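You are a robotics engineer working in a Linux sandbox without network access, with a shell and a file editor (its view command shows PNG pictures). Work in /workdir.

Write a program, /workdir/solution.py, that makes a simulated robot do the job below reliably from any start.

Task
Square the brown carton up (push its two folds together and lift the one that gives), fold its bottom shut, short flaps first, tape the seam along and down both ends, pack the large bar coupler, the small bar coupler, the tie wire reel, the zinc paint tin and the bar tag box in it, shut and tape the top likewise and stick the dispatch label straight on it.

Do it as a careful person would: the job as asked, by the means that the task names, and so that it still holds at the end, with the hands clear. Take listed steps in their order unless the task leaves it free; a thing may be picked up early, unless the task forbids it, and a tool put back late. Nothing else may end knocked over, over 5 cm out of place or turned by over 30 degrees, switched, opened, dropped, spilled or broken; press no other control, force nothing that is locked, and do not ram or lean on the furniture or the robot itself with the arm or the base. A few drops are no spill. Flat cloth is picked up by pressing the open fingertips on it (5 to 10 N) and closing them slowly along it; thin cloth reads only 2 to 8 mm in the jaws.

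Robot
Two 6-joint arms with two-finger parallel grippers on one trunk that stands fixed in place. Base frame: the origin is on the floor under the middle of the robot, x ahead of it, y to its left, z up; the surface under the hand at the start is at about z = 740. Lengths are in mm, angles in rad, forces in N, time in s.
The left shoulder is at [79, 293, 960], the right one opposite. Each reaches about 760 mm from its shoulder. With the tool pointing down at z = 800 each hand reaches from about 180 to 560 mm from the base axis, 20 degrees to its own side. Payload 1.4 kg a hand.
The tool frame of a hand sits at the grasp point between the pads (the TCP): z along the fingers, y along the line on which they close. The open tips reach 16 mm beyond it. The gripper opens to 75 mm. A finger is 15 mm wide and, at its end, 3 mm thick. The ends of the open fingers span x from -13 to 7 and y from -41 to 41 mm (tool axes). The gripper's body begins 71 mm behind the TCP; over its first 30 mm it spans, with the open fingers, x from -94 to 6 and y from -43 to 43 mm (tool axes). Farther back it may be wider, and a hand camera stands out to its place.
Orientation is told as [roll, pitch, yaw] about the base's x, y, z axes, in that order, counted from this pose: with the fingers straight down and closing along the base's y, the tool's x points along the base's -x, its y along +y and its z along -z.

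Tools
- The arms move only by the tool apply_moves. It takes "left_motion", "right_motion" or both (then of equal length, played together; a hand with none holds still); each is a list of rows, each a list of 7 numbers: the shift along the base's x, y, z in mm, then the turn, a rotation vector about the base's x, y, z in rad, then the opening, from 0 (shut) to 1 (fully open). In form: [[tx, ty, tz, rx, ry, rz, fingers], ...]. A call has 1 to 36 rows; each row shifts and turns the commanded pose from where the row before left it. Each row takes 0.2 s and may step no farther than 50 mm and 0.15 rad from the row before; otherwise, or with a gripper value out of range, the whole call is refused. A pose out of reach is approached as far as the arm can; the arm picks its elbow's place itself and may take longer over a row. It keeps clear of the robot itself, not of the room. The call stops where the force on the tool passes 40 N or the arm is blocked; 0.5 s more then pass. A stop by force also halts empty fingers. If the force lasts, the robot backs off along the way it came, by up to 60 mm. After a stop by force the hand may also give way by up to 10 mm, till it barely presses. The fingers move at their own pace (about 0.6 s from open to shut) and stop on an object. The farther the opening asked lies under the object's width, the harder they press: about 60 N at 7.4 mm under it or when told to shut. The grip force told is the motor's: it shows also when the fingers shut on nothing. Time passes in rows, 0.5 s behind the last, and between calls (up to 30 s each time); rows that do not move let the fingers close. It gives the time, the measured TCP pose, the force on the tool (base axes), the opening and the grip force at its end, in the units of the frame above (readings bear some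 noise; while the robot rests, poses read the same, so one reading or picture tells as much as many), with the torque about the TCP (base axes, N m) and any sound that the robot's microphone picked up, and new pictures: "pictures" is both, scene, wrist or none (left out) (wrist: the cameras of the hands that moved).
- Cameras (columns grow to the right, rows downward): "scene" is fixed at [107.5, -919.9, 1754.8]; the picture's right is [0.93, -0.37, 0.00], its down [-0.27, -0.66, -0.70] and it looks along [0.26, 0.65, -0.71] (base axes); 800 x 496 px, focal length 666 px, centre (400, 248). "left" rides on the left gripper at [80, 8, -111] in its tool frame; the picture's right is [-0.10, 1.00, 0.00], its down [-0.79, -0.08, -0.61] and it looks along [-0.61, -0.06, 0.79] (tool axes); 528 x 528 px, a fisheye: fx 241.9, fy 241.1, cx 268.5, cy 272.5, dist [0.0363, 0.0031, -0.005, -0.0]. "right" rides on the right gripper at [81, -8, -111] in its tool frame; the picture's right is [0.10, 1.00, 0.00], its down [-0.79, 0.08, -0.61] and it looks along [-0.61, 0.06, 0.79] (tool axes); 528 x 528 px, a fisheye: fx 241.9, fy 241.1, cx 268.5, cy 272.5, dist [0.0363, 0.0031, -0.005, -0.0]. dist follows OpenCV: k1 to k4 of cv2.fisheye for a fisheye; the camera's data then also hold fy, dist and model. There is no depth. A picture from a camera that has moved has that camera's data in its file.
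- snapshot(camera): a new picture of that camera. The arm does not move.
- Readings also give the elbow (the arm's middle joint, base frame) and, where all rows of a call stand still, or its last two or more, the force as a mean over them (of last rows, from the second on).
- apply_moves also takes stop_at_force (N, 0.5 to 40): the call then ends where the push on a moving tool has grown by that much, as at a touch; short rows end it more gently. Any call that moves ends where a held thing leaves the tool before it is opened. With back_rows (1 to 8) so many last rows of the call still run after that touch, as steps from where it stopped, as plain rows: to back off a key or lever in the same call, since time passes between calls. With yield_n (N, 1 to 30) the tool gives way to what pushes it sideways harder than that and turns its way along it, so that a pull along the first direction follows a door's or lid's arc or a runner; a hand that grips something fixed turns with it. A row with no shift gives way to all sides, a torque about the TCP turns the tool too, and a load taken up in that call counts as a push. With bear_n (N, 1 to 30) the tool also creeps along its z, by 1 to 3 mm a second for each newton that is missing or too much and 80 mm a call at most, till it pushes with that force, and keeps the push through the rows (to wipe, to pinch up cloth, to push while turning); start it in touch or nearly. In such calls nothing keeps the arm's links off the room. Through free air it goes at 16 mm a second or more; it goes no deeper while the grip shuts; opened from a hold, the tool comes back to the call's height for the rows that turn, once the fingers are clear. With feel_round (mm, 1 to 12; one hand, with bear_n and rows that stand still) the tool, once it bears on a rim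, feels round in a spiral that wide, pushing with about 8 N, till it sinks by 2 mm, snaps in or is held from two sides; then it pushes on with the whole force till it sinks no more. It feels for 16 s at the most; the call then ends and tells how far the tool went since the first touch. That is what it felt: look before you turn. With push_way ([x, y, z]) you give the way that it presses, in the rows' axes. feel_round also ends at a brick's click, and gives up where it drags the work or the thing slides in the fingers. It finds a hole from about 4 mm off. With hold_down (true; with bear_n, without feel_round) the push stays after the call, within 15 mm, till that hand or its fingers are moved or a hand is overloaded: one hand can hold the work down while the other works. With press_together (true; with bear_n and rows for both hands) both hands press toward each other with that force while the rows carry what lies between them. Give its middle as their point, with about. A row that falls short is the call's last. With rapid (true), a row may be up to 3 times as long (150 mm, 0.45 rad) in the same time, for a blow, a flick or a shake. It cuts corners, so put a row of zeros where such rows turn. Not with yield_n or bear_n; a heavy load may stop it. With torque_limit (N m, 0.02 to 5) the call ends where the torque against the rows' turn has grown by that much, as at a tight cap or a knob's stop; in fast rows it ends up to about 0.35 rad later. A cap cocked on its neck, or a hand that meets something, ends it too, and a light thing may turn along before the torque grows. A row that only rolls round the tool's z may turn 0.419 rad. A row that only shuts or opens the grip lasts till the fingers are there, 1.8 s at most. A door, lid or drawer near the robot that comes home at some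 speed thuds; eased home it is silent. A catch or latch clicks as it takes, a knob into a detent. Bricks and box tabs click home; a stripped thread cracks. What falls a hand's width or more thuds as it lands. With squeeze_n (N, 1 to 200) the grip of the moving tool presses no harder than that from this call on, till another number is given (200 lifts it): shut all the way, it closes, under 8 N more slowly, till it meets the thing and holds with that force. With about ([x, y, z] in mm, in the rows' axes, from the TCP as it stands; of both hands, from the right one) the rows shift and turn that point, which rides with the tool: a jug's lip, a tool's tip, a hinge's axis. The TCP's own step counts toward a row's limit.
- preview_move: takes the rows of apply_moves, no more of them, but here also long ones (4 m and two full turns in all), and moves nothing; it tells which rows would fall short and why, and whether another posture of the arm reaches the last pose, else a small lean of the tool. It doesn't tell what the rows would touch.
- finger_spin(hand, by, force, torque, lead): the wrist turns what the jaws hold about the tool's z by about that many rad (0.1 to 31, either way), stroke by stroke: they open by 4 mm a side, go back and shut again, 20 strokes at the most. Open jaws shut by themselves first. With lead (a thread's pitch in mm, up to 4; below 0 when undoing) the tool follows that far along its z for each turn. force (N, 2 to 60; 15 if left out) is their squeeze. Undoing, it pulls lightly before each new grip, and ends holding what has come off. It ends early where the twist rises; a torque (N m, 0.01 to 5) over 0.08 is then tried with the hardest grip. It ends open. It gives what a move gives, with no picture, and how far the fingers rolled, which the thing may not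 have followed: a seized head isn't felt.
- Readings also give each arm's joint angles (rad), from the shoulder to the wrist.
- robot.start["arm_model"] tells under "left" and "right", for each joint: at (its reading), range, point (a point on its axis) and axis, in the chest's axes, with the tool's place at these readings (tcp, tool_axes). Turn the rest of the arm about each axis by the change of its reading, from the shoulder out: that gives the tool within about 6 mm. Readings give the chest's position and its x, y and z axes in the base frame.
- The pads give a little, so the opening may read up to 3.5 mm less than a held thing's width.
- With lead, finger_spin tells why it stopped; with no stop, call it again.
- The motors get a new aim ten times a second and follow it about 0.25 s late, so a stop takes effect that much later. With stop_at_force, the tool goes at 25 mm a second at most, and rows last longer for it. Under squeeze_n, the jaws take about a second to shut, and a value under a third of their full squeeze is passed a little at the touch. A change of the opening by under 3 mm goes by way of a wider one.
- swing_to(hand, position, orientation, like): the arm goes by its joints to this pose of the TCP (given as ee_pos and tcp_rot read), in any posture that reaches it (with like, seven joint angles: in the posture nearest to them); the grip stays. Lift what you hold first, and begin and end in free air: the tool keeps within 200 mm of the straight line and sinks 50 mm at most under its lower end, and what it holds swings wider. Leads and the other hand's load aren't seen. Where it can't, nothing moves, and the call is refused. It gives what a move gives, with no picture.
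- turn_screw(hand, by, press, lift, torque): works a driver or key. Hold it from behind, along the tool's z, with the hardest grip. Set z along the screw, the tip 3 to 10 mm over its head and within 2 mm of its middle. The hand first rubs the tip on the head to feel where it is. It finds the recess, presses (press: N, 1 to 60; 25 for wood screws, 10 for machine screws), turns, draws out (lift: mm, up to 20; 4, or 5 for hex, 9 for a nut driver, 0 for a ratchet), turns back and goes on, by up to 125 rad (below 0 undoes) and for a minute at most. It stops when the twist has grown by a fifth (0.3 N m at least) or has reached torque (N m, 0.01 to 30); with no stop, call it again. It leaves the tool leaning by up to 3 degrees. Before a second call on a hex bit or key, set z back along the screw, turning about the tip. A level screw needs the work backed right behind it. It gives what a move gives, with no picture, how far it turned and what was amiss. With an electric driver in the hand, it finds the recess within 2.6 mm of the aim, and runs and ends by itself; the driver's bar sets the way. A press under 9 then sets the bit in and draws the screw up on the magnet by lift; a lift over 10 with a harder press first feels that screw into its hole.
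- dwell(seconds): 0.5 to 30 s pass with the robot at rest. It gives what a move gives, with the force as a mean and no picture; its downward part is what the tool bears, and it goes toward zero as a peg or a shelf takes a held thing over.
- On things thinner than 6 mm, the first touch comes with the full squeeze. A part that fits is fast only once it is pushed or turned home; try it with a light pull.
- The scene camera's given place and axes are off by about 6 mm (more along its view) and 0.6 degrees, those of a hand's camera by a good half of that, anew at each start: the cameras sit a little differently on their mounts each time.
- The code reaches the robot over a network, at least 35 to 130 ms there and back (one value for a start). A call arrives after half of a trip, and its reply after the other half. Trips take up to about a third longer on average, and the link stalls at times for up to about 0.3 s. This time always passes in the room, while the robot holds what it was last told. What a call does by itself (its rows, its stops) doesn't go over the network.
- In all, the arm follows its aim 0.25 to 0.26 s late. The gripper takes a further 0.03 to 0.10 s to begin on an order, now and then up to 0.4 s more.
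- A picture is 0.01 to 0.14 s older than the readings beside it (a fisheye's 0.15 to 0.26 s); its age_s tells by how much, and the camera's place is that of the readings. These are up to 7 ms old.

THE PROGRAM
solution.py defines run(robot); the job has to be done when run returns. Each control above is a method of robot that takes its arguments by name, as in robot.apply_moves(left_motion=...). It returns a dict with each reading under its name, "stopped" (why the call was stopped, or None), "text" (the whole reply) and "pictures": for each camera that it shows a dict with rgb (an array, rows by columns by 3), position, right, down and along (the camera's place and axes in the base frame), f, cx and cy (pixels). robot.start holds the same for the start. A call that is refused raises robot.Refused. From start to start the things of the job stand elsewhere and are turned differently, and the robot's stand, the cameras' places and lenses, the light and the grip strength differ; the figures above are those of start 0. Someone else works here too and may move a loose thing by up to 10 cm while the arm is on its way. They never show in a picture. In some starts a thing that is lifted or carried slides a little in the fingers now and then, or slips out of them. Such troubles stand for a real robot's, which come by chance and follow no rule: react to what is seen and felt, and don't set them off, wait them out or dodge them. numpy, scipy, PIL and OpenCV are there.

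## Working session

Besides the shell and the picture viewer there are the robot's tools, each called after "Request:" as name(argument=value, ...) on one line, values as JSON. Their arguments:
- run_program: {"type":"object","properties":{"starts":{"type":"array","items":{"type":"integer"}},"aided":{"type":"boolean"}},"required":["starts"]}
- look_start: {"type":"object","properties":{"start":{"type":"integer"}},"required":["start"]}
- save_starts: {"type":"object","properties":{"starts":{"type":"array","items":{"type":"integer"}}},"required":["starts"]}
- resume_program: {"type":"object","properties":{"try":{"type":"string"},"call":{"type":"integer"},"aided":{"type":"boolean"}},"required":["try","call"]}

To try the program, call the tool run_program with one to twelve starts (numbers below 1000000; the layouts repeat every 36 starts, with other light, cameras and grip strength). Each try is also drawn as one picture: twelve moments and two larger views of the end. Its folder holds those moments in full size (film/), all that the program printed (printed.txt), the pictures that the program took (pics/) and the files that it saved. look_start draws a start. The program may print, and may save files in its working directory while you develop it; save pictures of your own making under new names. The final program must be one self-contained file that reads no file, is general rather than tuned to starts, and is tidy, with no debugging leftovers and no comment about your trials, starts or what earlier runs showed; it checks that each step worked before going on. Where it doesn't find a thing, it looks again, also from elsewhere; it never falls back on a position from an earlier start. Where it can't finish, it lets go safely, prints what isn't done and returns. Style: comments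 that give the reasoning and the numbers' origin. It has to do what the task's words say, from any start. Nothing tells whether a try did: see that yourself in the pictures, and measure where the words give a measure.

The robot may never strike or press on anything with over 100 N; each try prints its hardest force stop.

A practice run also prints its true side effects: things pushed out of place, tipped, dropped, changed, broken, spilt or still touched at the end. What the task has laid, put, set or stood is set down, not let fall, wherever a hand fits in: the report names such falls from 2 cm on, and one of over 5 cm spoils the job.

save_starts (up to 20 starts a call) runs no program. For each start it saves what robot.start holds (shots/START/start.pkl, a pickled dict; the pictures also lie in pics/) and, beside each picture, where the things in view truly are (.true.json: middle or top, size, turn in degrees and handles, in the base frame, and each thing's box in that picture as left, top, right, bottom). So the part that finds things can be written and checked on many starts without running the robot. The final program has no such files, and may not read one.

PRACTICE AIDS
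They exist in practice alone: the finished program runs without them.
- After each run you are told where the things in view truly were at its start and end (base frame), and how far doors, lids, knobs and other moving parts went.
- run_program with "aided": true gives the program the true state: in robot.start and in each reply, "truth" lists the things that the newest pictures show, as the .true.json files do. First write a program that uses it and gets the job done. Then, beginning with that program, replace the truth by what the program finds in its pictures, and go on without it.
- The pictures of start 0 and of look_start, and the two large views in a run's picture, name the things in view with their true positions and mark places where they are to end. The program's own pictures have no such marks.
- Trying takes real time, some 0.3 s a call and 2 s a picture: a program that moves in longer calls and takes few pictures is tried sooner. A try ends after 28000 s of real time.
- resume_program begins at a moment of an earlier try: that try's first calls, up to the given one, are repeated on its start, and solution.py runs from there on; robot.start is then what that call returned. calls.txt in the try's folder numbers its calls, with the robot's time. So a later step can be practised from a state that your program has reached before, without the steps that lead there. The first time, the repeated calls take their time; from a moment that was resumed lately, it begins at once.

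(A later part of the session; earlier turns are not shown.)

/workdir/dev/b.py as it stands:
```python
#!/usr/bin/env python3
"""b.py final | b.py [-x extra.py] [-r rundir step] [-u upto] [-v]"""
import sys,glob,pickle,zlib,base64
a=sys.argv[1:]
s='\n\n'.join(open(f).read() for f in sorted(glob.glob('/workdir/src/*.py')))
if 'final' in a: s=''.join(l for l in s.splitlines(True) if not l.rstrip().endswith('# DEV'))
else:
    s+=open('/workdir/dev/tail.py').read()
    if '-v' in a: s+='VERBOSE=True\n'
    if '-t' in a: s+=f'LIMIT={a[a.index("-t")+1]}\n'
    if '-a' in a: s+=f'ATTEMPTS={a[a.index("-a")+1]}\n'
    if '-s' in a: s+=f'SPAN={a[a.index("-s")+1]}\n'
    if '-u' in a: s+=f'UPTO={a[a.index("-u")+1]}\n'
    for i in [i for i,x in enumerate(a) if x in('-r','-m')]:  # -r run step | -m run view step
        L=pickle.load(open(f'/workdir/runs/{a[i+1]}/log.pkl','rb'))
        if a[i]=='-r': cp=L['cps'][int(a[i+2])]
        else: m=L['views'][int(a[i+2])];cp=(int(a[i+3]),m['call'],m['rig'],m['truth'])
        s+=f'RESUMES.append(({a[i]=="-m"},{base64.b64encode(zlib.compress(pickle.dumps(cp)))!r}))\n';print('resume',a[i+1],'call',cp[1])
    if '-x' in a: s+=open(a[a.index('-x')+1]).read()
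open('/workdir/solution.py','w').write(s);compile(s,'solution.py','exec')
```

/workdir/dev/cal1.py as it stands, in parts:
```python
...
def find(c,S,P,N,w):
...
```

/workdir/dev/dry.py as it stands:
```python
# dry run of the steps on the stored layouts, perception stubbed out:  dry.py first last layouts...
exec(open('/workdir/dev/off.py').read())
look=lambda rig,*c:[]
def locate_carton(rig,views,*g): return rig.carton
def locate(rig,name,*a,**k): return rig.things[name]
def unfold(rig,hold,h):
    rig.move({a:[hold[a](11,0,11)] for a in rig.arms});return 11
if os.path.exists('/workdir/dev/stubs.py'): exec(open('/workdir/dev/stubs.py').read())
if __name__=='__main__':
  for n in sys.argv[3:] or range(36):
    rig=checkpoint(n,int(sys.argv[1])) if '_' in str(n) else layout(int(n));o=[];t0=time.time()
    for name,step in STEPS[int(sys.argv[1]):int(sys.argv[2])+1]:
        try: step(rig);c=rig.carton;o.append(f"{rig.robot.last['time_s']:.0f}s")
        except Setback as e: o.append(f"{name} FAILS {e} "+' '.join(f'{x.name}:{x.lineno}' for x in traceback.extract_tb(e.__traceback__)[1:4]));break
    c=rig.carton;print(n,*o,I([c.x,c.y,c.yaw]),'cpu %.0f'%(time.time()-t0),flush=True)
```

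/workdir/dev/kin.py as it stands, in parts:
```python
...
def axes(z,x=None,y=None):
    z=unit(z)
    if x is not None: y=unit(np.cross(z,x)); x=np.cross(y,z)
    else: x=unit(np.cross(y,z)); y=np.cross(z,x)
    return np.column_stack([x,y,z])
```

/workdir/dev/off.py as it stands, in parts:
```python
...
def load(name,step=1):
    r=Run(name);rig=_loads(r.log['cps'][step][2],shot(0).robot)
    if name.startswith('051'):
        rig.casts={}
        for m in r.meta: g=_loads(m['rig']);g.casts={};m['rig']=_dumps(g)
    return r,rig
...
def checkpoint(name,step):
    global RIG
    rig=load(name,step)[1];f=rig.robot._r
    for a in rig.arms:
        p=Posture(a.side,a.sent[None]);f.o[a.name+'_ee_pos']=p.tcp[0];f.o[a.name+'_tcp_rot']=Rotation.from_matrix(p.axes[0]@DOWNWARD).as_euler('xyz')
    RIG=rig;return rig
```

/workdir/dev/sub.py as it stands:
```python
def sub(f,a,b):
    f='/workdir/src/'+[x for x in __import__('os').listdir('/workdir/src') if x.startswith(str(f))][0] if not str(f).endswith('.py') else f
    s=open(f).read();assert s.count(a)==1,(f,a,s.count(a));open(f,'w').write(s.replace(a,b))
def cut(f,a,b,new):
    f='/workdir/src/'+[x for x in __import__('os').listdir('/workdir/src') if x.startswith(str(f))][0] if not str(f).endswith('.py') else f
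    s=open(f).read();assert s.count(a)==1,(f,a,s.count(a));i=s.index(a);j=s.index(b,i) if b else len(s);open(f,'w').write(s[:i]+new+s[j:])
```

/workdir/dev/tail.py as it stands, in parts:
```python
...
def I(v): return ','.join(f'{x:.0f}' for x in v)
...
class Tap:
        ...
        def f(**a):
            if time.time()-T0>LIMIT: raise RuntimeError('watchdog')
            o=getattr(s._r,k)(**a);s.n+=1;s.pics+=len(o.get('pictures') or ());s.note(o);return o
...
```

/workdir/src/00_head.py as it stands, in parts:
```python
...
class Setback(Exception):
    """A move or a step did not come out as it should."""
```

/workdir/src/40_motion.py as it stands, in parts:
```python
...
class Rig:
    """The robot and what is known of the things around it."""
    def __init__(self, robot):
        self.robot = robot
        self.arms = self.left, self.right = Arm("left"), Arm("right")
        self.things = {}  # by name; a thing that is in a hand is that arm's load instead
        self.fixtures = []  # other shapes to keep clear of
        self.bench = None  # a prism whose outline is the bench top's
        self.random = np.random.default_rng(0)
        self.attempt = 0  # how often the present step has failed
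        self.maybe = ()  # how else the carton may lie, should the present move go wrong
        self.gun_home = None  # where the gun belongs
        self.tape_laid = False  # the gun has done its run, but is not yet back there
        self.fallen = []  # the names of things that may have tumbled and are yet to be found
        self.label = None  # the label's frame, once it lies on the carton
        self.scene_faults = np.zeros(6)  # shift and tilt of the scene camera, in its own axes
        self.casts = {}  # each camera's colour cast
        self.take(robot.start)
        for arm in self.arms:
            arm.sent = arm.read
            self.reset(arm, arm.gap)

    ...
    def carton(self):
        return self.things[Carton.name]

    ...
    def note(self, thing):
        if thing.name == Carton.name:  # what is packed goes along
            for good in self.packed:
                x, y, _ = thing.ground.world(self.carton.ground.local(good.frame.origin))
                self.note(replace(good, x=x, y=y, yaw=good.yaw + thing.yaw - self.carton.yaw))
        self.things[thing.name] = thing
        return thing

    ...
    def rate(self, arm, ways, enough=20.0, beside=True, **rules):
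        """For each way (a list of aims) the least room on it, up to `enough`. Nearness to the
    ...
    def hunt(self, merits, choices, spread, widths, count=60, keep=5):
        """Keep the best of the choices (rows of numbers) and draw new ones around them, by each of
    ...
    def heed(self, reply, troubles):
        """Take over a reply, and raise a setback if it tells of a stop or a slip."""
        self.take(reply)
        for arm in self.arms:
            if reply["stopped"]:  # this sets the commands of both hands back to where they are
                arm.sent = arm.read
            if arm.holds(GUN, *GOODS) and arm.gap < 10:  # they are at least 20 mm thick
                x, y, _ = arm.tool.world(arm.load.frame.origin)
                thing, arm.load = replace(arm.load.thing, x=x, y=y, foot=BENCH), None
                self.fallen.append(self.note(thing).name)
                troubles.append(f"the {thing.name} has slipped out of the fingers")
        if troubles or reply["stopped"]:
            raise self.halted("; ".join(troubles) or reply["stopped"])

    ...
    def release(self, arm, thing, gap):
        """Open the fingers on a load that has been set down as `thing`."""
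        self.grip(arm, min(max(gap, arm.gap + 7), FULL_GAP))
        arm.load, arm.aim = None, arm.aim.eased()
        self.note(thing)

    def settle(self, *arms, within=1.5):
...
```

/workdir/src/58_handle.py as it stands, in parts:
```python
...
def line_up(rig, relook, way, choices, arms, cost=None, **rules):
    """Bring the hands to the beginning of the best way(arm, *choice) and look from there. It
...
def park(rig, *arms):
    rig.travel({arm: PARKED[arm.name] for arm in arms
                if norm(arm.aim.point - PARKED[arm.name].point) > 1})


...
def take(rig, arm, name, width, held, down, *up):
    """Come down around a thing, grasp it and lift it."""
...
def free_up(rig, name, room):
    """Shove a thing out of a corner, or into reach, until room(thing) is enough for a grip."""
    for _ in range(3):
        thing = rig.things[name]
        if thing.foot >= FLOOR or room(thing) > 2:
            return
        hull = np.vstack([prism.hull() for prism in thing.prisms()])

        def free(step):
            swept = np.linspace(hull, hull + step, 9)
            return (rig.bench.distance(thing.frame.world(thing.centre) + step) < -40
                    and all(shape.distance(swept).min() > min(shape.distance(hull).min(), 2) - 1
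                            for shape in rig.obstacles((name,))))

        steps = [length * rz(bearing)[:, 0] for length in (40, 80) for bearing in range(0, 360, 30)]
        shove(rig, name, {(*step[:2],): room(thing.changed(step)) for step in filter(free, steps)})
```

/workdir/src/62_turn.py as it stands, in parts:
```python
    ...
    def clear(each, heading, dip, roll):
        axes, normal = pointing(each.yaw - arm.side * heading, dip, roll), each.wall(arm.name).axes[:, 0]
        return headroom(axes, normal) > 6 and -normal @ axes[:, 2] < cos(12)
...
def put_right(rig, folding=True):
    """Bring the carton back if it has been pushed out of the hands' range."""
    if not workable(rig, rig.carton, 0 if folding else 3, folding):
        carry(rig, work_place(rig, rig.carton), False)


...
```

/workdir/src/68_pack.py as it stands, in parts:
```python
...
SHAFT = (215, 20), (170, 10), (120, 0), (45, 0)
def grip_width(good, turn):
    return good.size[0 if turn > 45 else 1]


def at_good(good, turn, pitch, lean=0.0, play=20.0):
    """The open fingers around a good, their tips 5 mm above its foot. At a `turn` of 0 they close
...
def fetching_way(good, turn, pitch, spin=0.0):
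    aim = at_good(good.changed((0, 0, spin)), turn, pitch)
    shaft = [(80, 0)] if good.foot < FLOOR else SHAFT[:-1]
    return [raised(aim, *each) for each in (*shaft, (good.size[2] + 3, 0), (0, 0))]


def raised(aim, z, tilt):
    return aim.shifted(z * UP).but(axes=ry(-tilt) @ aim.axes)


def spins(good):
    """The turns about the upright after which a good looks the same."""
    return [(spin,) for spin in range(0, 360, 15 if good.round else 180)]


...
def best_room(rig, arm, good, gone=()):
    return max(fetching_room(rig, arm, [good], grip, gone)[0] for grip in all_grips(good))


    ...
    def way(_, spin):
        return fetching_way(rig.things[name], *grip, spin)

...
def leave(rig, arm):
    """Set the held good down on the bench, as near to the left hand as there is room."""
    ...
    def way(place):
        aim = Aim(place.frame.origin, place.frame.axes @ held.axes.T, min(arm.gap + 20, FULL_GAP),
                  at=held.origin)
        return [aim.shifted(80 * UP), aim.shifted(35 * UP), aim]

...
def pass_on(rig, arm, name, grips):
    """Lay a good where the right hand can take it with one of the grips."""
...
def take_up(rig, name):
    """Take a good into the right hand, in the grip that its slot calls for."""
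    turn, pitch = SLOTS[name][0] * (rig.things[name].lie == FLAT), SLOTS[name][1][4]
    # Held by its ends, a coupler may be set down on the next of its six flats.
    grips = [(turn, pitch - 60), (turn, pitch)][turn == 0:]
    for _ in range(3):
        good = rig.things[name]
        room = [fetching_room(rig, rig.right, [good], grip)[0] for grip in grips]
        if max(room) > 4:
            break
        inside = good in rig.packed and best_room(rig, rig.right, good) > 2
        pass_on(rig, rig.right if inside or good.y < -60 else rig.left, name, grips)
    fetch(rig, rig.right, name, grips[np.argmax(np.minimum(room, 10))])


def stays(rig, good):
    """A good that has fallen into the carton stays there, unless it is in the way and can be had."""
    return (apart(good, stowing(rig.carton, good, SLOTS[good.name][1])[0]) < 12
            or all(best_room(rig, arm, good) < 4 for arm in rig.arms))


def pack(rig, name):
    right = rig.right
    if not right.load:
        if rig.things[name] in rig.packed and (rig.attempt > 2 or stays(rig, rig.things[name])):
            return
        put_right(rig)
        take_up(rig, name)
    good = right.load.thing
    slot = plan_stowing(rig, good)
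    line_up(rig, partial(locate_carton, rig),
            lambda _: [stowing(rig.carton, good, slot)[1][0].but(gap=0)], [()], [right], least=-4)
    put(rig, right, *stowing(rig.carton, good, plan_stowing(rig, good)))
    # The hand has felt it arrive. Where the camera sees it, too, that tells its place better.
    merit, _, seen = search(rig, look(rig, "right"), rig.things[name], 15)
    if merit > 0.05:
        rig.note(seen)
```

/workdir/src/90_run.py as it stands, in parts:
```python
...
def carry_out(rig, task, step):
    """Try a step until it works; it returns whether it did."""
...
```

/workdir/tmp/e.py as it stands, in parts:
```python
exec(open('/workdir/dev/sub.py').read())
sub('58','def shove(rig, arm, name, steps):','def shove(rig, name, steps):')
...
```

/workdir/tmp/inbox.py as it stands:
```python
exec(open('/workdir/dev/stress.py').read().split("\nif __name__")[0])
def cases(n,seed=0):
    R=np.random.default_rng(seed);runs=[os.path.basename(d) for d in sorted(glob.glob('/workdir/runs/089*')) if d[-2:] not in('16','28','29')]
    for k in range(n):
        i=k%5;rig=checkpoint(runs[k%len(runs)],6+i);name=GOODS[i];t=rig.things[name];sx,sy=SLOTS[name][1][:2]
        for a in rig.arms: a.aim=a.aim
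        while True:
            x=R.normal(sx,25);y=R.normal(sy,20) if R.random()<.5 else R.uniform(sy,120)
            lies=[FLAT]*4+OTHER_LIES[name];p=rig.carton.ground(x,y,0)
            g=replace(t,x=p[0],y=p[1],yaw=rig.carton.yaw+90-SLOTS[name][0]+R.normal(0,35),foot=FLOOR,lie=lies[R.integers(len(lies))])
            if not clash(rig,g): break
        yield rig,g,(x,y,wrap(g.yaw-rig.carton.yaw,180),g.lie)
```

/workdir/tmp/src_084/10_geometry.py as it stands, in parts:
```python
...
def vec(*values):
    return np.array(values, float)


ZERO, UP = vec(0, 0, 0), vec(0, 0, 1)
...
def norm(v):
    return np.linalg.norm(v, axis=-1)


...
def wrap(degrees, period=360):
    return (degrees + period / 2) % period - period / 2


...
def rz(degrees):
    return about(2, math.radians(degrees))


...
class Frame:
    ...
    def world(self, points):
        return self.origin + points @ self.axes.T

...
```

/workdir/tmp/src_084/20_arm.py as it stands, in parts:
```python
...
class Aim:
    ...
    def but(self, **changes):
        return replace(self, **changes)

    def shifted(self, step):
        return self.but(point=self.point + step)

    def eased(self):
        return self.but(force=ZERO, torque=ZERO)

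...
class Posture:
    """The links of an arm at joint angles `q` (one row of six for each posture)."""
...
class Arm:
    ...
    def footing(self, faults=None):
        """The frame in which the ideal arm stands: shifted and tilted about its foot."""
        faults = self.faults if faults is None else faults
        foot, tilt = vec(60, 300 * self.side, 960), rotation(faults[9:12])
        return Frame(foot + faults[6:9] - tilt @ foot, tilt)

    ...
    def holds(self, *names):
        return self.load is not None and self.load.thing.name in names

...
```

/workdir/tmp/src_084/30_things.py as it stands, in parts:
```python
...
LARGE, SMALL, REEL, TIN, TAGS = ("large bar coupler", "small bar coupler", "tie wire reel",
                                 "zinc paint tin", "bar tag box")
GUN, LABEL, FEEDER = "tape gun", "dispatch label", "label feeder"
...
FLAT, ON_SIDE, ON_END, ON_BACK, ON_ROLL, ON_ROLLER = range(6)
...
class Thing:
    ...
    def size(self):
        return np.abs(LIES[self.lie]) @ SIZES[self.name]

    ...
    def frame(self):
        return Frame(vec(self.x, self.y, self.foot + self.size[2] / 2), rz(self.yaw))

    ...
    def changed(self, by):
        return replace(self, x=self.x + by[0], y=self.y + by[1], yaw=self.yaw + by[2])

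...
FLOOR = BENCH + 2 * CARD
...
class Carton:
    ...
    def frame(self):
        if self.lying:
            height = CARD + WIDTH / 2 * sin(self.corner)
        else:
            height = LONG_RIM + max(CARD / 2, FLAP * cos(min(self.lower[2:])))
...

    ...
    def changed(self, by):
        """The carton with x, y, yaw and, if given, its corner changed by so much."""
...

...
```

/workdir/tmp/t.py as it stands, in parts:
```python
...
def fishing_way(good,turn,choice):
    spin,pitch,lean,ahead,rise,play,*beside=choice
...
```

```bash
cd /workdir; python3 - <<'E'
exec(open('/workdir/dev/sub.py').read())
sub(68,'''    shaft = [(80, 0)] if good.foot < FLOOR else SHAFT[:-1]
    return [raised(aim, *each) for each in (*shaft, (good.size[2] + 3, 0), (0, 0))]
''','''    return [aim.shifted(z * UP) for z in (80, good.size[2] + 3, 0)]
''')
sub(68,'''        inside = good in rig.packed and best_room(rig, rig.right, good) > 2
        pass_on(rig, rig.right if inside or good.y < -60 else rig.left, name, grips)
''','''        pass_on(rig, rig.right if good.y < -60 else rig.left, name, grips)
''')
cut(68,'def stays(','    good = right.load.thing\n    slot =','''def fishing_way(good, turn, choice):
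    """Down into the carton where there is room, over to a good, and down around its upper part."""
    spin, pitch, lean, ahead, rise, play, *beside = choice
    aim = at_good(good.changed((0, 0, spin)), turn, pitch, lean, play)
    aim, over = aim.but(at=aim.at + vec(ahead, 0, 0) - rise * UP @ aim.axes), good.size[2] - rise + 3
    return [*[raised(aim.shifted(vec(*beside, -rise)), *each) for each in SHAFT[:-1]],
            aim.shifted(vec(*beside, over + 10)), aim.shifted(over * UP), aim]


def fish_out(rig, name):
    """Take a good out of the carton into which it has fallen, so that it can be set down properly.
    Near a wall the hand may push the flaps 12 mm aside, and the shutting fingers may have to turn
    the good by 25 degrees and tilt it by 15."""
    right, good, rules = rig.right, rig.things[name], {"touch": ("bench",), "beside": False}

    def merits(turn, choices):
        ways = [fishing_way(good, turn, choice) for choice in choices]
        room = np.min([rig.rate(right, [way[part] for way in ways], ignore=ignore, **rules) + give
                       for part, ignore, give in ((slice(4), ("carton lower",), 0),
                                                  (slice(4, 6), ("carton lower", "carton upper"), 0),
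                                                  (slice(5, 6), ("carton lower",), 12))], 0)
        # The tips must come 16 mm below the top, and well below the middle of a round side.
        highest = good.size[2] - (42 if turn and good.lie == ON_SIDE else 21)
        strains = np.c_[wrap(choices[:, 0], 180) * (not good.round), choices[:, 2:5]]
        return np.minimum(room, 6) + 0.1 * room - np.maximum(np.abs(strains) - (25, 15, 6, highest), 0).sum(1)

    inward = 0.3 * (rig.carton.frame.origin - good.frame.origin)[:2]
    choices = [(spin + skew, pitch, lean, 0, 5, 30, *inward) for spin, in spins(good)
               for skew, pitch, lean in itertools.product((-25, 0, 25), (-24, 0, 24), (-12, 0, 12))]
    turns = (0,) if good.round or good.lie == ON_END or name == TAGS else (0, 90)
    merit, choice, turn = max(((*rig.hunt(partial(merits, turn), choices, vec(8, 6, 5, 3, 3, 6, 10, 10),
                                          np.geomspace(2, 0.2, 12)), turn) for turn in turns),
                              key=lambda find: find[0])
    print("  fish", I([merit, turn]), I(choice))  # DEV
    if merit < -8:
        raise Setback(f"the hand does not fit in beside the {name}")
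    park(rig, rig.left)
    line_up(rig, partial(locate, rig, name), lambda _: fishing_way(rig.things[name], turn, choice)[:1],
            [()], [right], least=-8)
    aims = fishing_way(rig.things[name], turn, choice)
    held = Frame(aims[-1].at, at_good(good, turn, choice[1]).axes.T @ rz(good.yaw))
    take(rig, right, name, grip_width(good, turn), held, aims[1:], *aims[-2::-1])
    leave(rig, right)


def pack(rig, name):
    right = rig.right
    if not right.load and rig.things[name] in rig.packed:
        if name not in rig.dropped:
            return
        if rig.attempt > 5:
            print(f"The {name} stays in the carton as it has fallen.")
            return
        fish_out(rig, name)
    if not right.load:
        put_right(rig)
        take_up(rig, name)
''')
sub(58,'if thing.foot >= FLOOR or room(thing) > 2:','if room(thing) > 2:')
sub(40,'''        self.label = None  #''','''        self.dropped = set()  # the names of things that have fallen and not been set down since
        self.label = None  #''')
sub(40,'''                self.fallen.append(self.note(thing).name)
''','''                self.fallen.append(self.note(thing).name)
                self.dropped.add(thing.name)
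''')
sub(40,'''        arm.load, arm.aim = None, arm.aim.eased()
        self.note(thing)
''','''        arm.load, arm.aim = None, arm.aim.eased()
        self.dropped.discard(self.note(thing).name)
''')
E
sed -n '/^def pack/,$p' src/68_pack.py; cat dev/sub.py
```

```text
def pack(rig, name):
    right = rig.right
    if not right.load and rig.things[name] in rig.packed:
        if name not in rig.dropped:
            return
        if rig.attempt > 5:
            print(f"The {name} stays in the carton as it has fallen.")
            return
        fish_out(rig, name)
    if not right.load:
        put_right(rig)
        take_up(rig, name)
    good = right.load.thing
    slot = plan_stowing(rig, good)
    line_up(rig, partial(locate_carton, rig),
            lambda _: [stowing(rig.carton, good, slot)[1][0].but(gap=0)], [()], [right], least=-4)
    put(rig, right, *stowing(rig.carton, good, plan_stowing(rig, good)))
    # The hand has felt it arrive. Where the camera sees it, too, that tells its place better.
    merit, _, seen = search(rig, look(rig, "right"), rig.things[name], 15)
    if merit > 0.05:
        rig.note(seen)
def sub(f,a,b):
    f='/workdir/src/'+[x for x in __import__('os').listdir('/workdir/src') if x.startswith(str(f))][0] if not str(f).endswith('.py') else f
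    s=open(f).read();assert s.count(a)==1,(f,a,s.count(a));open(f,'w').write(s.replace(a,b))
def cut(f,a,b,new):
    f='/workdir/src/'+[x for x in __import__('os').listdir('/workdir/src') if x.startswith(str(f))][0] if not str(f).endswith('.py') else f
    s=open(f).read();assert s.count(a)==1,(f,a,s.count(a));i=s.index(a);j=s.index(b,i) if b else len(s);open(f,'w').write(s[:i]+new+s[j:])
```

```bash
cd /workdir; python3 - <<'E'
exec(open('/workdir/dev/sub.py').read())
sub(68,'''*aims[-2::-1])
    leave(rig, right)
''','''*aims[-2::-1])
''')
sub(68,'''        fish_out(rig, name)
''','''        fish_out(rig, name)
    if right.load and name in rig.dropped:  # that grip does not suit the slot
        leave(rig, right)
''')
E
echo "Rig.dropped=set()" >> dev/off.py
cat > tmp/t.py <<'E'
exec(open('/workdir/tmp/inbox.py').read())
for rig,g,c in cases(20):
    rig.note(g);rig.dropped={g.name};NOTES.clear();f=io.StringIO();t0=time.time()
    with contextlib.redirect_stdout(f):
        ok=carry_out(rig,'p',partial(pack,name=g.name))
    print(g.name[:5],I(c),ok,[l for l in f.getvalue().splitlines() if 'fish' in l or 'stays' in l][:2],*NOTES,'%.0fs'%(time.time()-t0),flush=True)
E
cat > tmp/t2.py <<'E'
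exec(open('/workdir/dev/stress.py').read().split("\nif __name")[0])
_f=Rig.follow
def f2(s,tracks,goals):
    a=s.right
    if a in tracks and a.holds(GUN):
        p=Posture(a.side,tracks[a]);c=a.footing().world(p.tcp+p.axes@a.load.centre);r=norm(c[:,:2]-(60,-300))
        print(sys._getframe(2).f_code.co_name,len(c),'rmax %.0f'%r.max(),'zmax %.0f'%c[:,2].max(),' '.join(I(x) for x in c[np.linspace(0,len(c)-1,7).astype(int)]),file=sys.stderr)
    _f(s,tracks,goals)
Rig.follow=f2
for n in ('089_start2','089_start16','089_start30','089_start31','089_start33','089_start34'):
    rig=checkpoint(n,4);print(n,I([rig.carton.x,rig.carton.y,rig.carton.yaw]),file=sys.stderr)
    with contextlib.redirect_stdout(io.StringIO()): carry_out(rig,'t',tape)
E
python3 tmp/t.py > tmp/o1.txt & python3 tmp/t2.py; wait; cat tmp/o1.txt
```

```text
large -11,-84,4,0 True ['  fish 3,90 -0,10,1,-5,10,21,7,-3'] 8s
small 44,94,65,2 True ['  fish 3,0 202,-1,15,4,13,29,-15,-34'] 3s
tie w 18,-43,9,0 True ['  fish 5,0 275,-33,4,-3,7,33,-15,-1'] 8s
zinc  -11,15,64,0 True ['  fish 6,0 295,-1,7,0,15,31,-8,5'] 3s
bar t -23,69,-78,0 True ['  fish 4,0 -11,-29,5,2,7,22,20,-8'] 5s
large 24,-24,9,0 True ['  fish 3,90 1,10,-5,2,9,35,-9,-1'] 9s
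small 27,63,-27,0 True ['  fish 6,90 13,29,13,-6,5,30,4,-35'] 6s
tie w 59,-43,-67,1 True ['  fish 1,0 -23,-3,-7,-2,24,52,-49,9'] 6s
zinc  -52,-41,-66,0 True ['  fish 5,0 237,-1,-11,-4,5,37,31,5'] 4s
bar t -31,8,-35,1 True ['  fish 7,0 180,-4,-6,-0,19,27,-4,38'] 4s
large 2,-96,24,2 True ['  fish 3,0 -24,-12,-7,4,1,49,-35,41'] 6s
small 60,72,-70,2 True ['  fish -1,0 -25,-25,-7,5,5,45,-39,-39'] 5s
tie w 31,-41,-35,0 True ['  fish 5,0 337,15,-3,-1,9,26,-3,20'] 5s
zinc  -38,-29,-84,1 True ['  fish 7,90 181,-5,-0,6,10,32,-7,16'] 4s
bar t -23,60,45,2 True ['  fish 7,0 -23,-25,12,1,11,46,21,-4'] 6s
large -32,36,14,2 True ['  fish 7,0 -11,-3,11,-5,-5,43,-5,-0'] 5s
small 38,73,-66,0 True ['  fish 3,0 156,2,13,-2,-1,28,-19,-16'] 5s
tie w 31,-32,-60,0 True ['  fish 5,0 0,12,-7,-1,7,31,-5,32'] 5s
zinc  -46,-1,-77,0 True ['  fish 6,0 277,2,-6,-1,1,29,20,-19'] 4s
bar t -10,19,77,2 True ['  fish 7,0 11,-12,5,6,20,46,3,1'] 3s089_start2 430,-136,2
run_gun 36 rmax 500 zmax 982 482,-568,819 496,-531,854 495,-489,887 483,-453,909 467,-427,926 453,-407,949 440,-388,982
lay_gun 66 rmax 618 zmax 1062 424,133,1062 466,162,997 582,23,1002 628,-253,960 575,-428,892 535,-480,824 479,-572,814
089_start16 443,-137,2
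move_gun 11 rmax 584 zmax 804 579,-567,803 573,-561,802 561,-548,800 548,-536,800 541,-530,800 528,-518,802 519,-510,804
run_gun 32 rmax 507 zmax 982 519,-506,819 531,-484,860 531,-462,895 522,-442,924 509,-424,951 488,-408,972 451,-389,982
lay_gun 48 rmax 668 zmax 1067 445,129,1067 557,94,1004 659,-24,970 672,-191,896 632,-326,846 577,-429,823 519,-510,814
move_gun 11 rmax 589 zmax 804 521,-514,803 528,-520,802 542,-531,800 555,-543,799 562,-550,800 574,-562,802 583,-571,804
089_start30 437,-138,6
move_gun 11 rmax 534 zmax 804 526,-560,804 523,-555,804 515,-543,804 508,-533,804 504,-527,804 495,-517,804 489,-510,804
run_gun 33 rmax 482 zmax 982 494,-506,818 505,-481,847 505,-458,872 498,-435,896 490,-421,914 480,-409,939 462,-390,982
lay_gun 44 rmax 593 zmax 1090 420,121,1078 529,25,1066 614,-90,985 641,-211,923 630,-316,883 562,-422,834 489,-510,814
move_gun 11 rmax 537 zmax 804 493,-511,804 498,-516,804 506,-527,804 513,-538,804 517,-544,804 524,-555,804 528,-564,804
089_start31 432,-139,1
run_gun 37 rmax 502 zmax 1050 547,-424,824 531,-406,900 537,-401,952 533,-406,980 529,-419,1010 525,-435,1050 438,-391,982
lay_gun 56 rmax 663 zmax 1067 429,135,1067 437,209,982 504,134,930 665,-29,949 668,-213,861 614,-341,823 549,-426,814
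089_start33 429,-135,-1
run_gun 36 rmax 470 zmax 1010 493,-475,819 503,-454,860 502,-433,901 493,-420,933 483,-414,963 474,-414,997 451,-387,982
lay_gun 49 rmax 602 zmax 1069 398,126,1069 553,33,996 620,-93,940 634,-213,914 620,-336,889 581,-453,867 489,-476,814
089_start34 430,-136,4
run_gun 33 rmax 507 zmax 982 549,-419,818 554,-411,852 549,-409,879 539,-415,907 531,-427,929 499,-415,951 446,-388,982
lay_gun 45 rmax 600 zmax 1069 425,127,1069 551,33,1012 619,-85,965 638,-204,923 612,-283,864 577,-350,828 547,-420,814
```

```bash
cd /workdir; cp -r src tmp/src_091; python3 dev/b.py -t 4000
```

```text
(no output)
```

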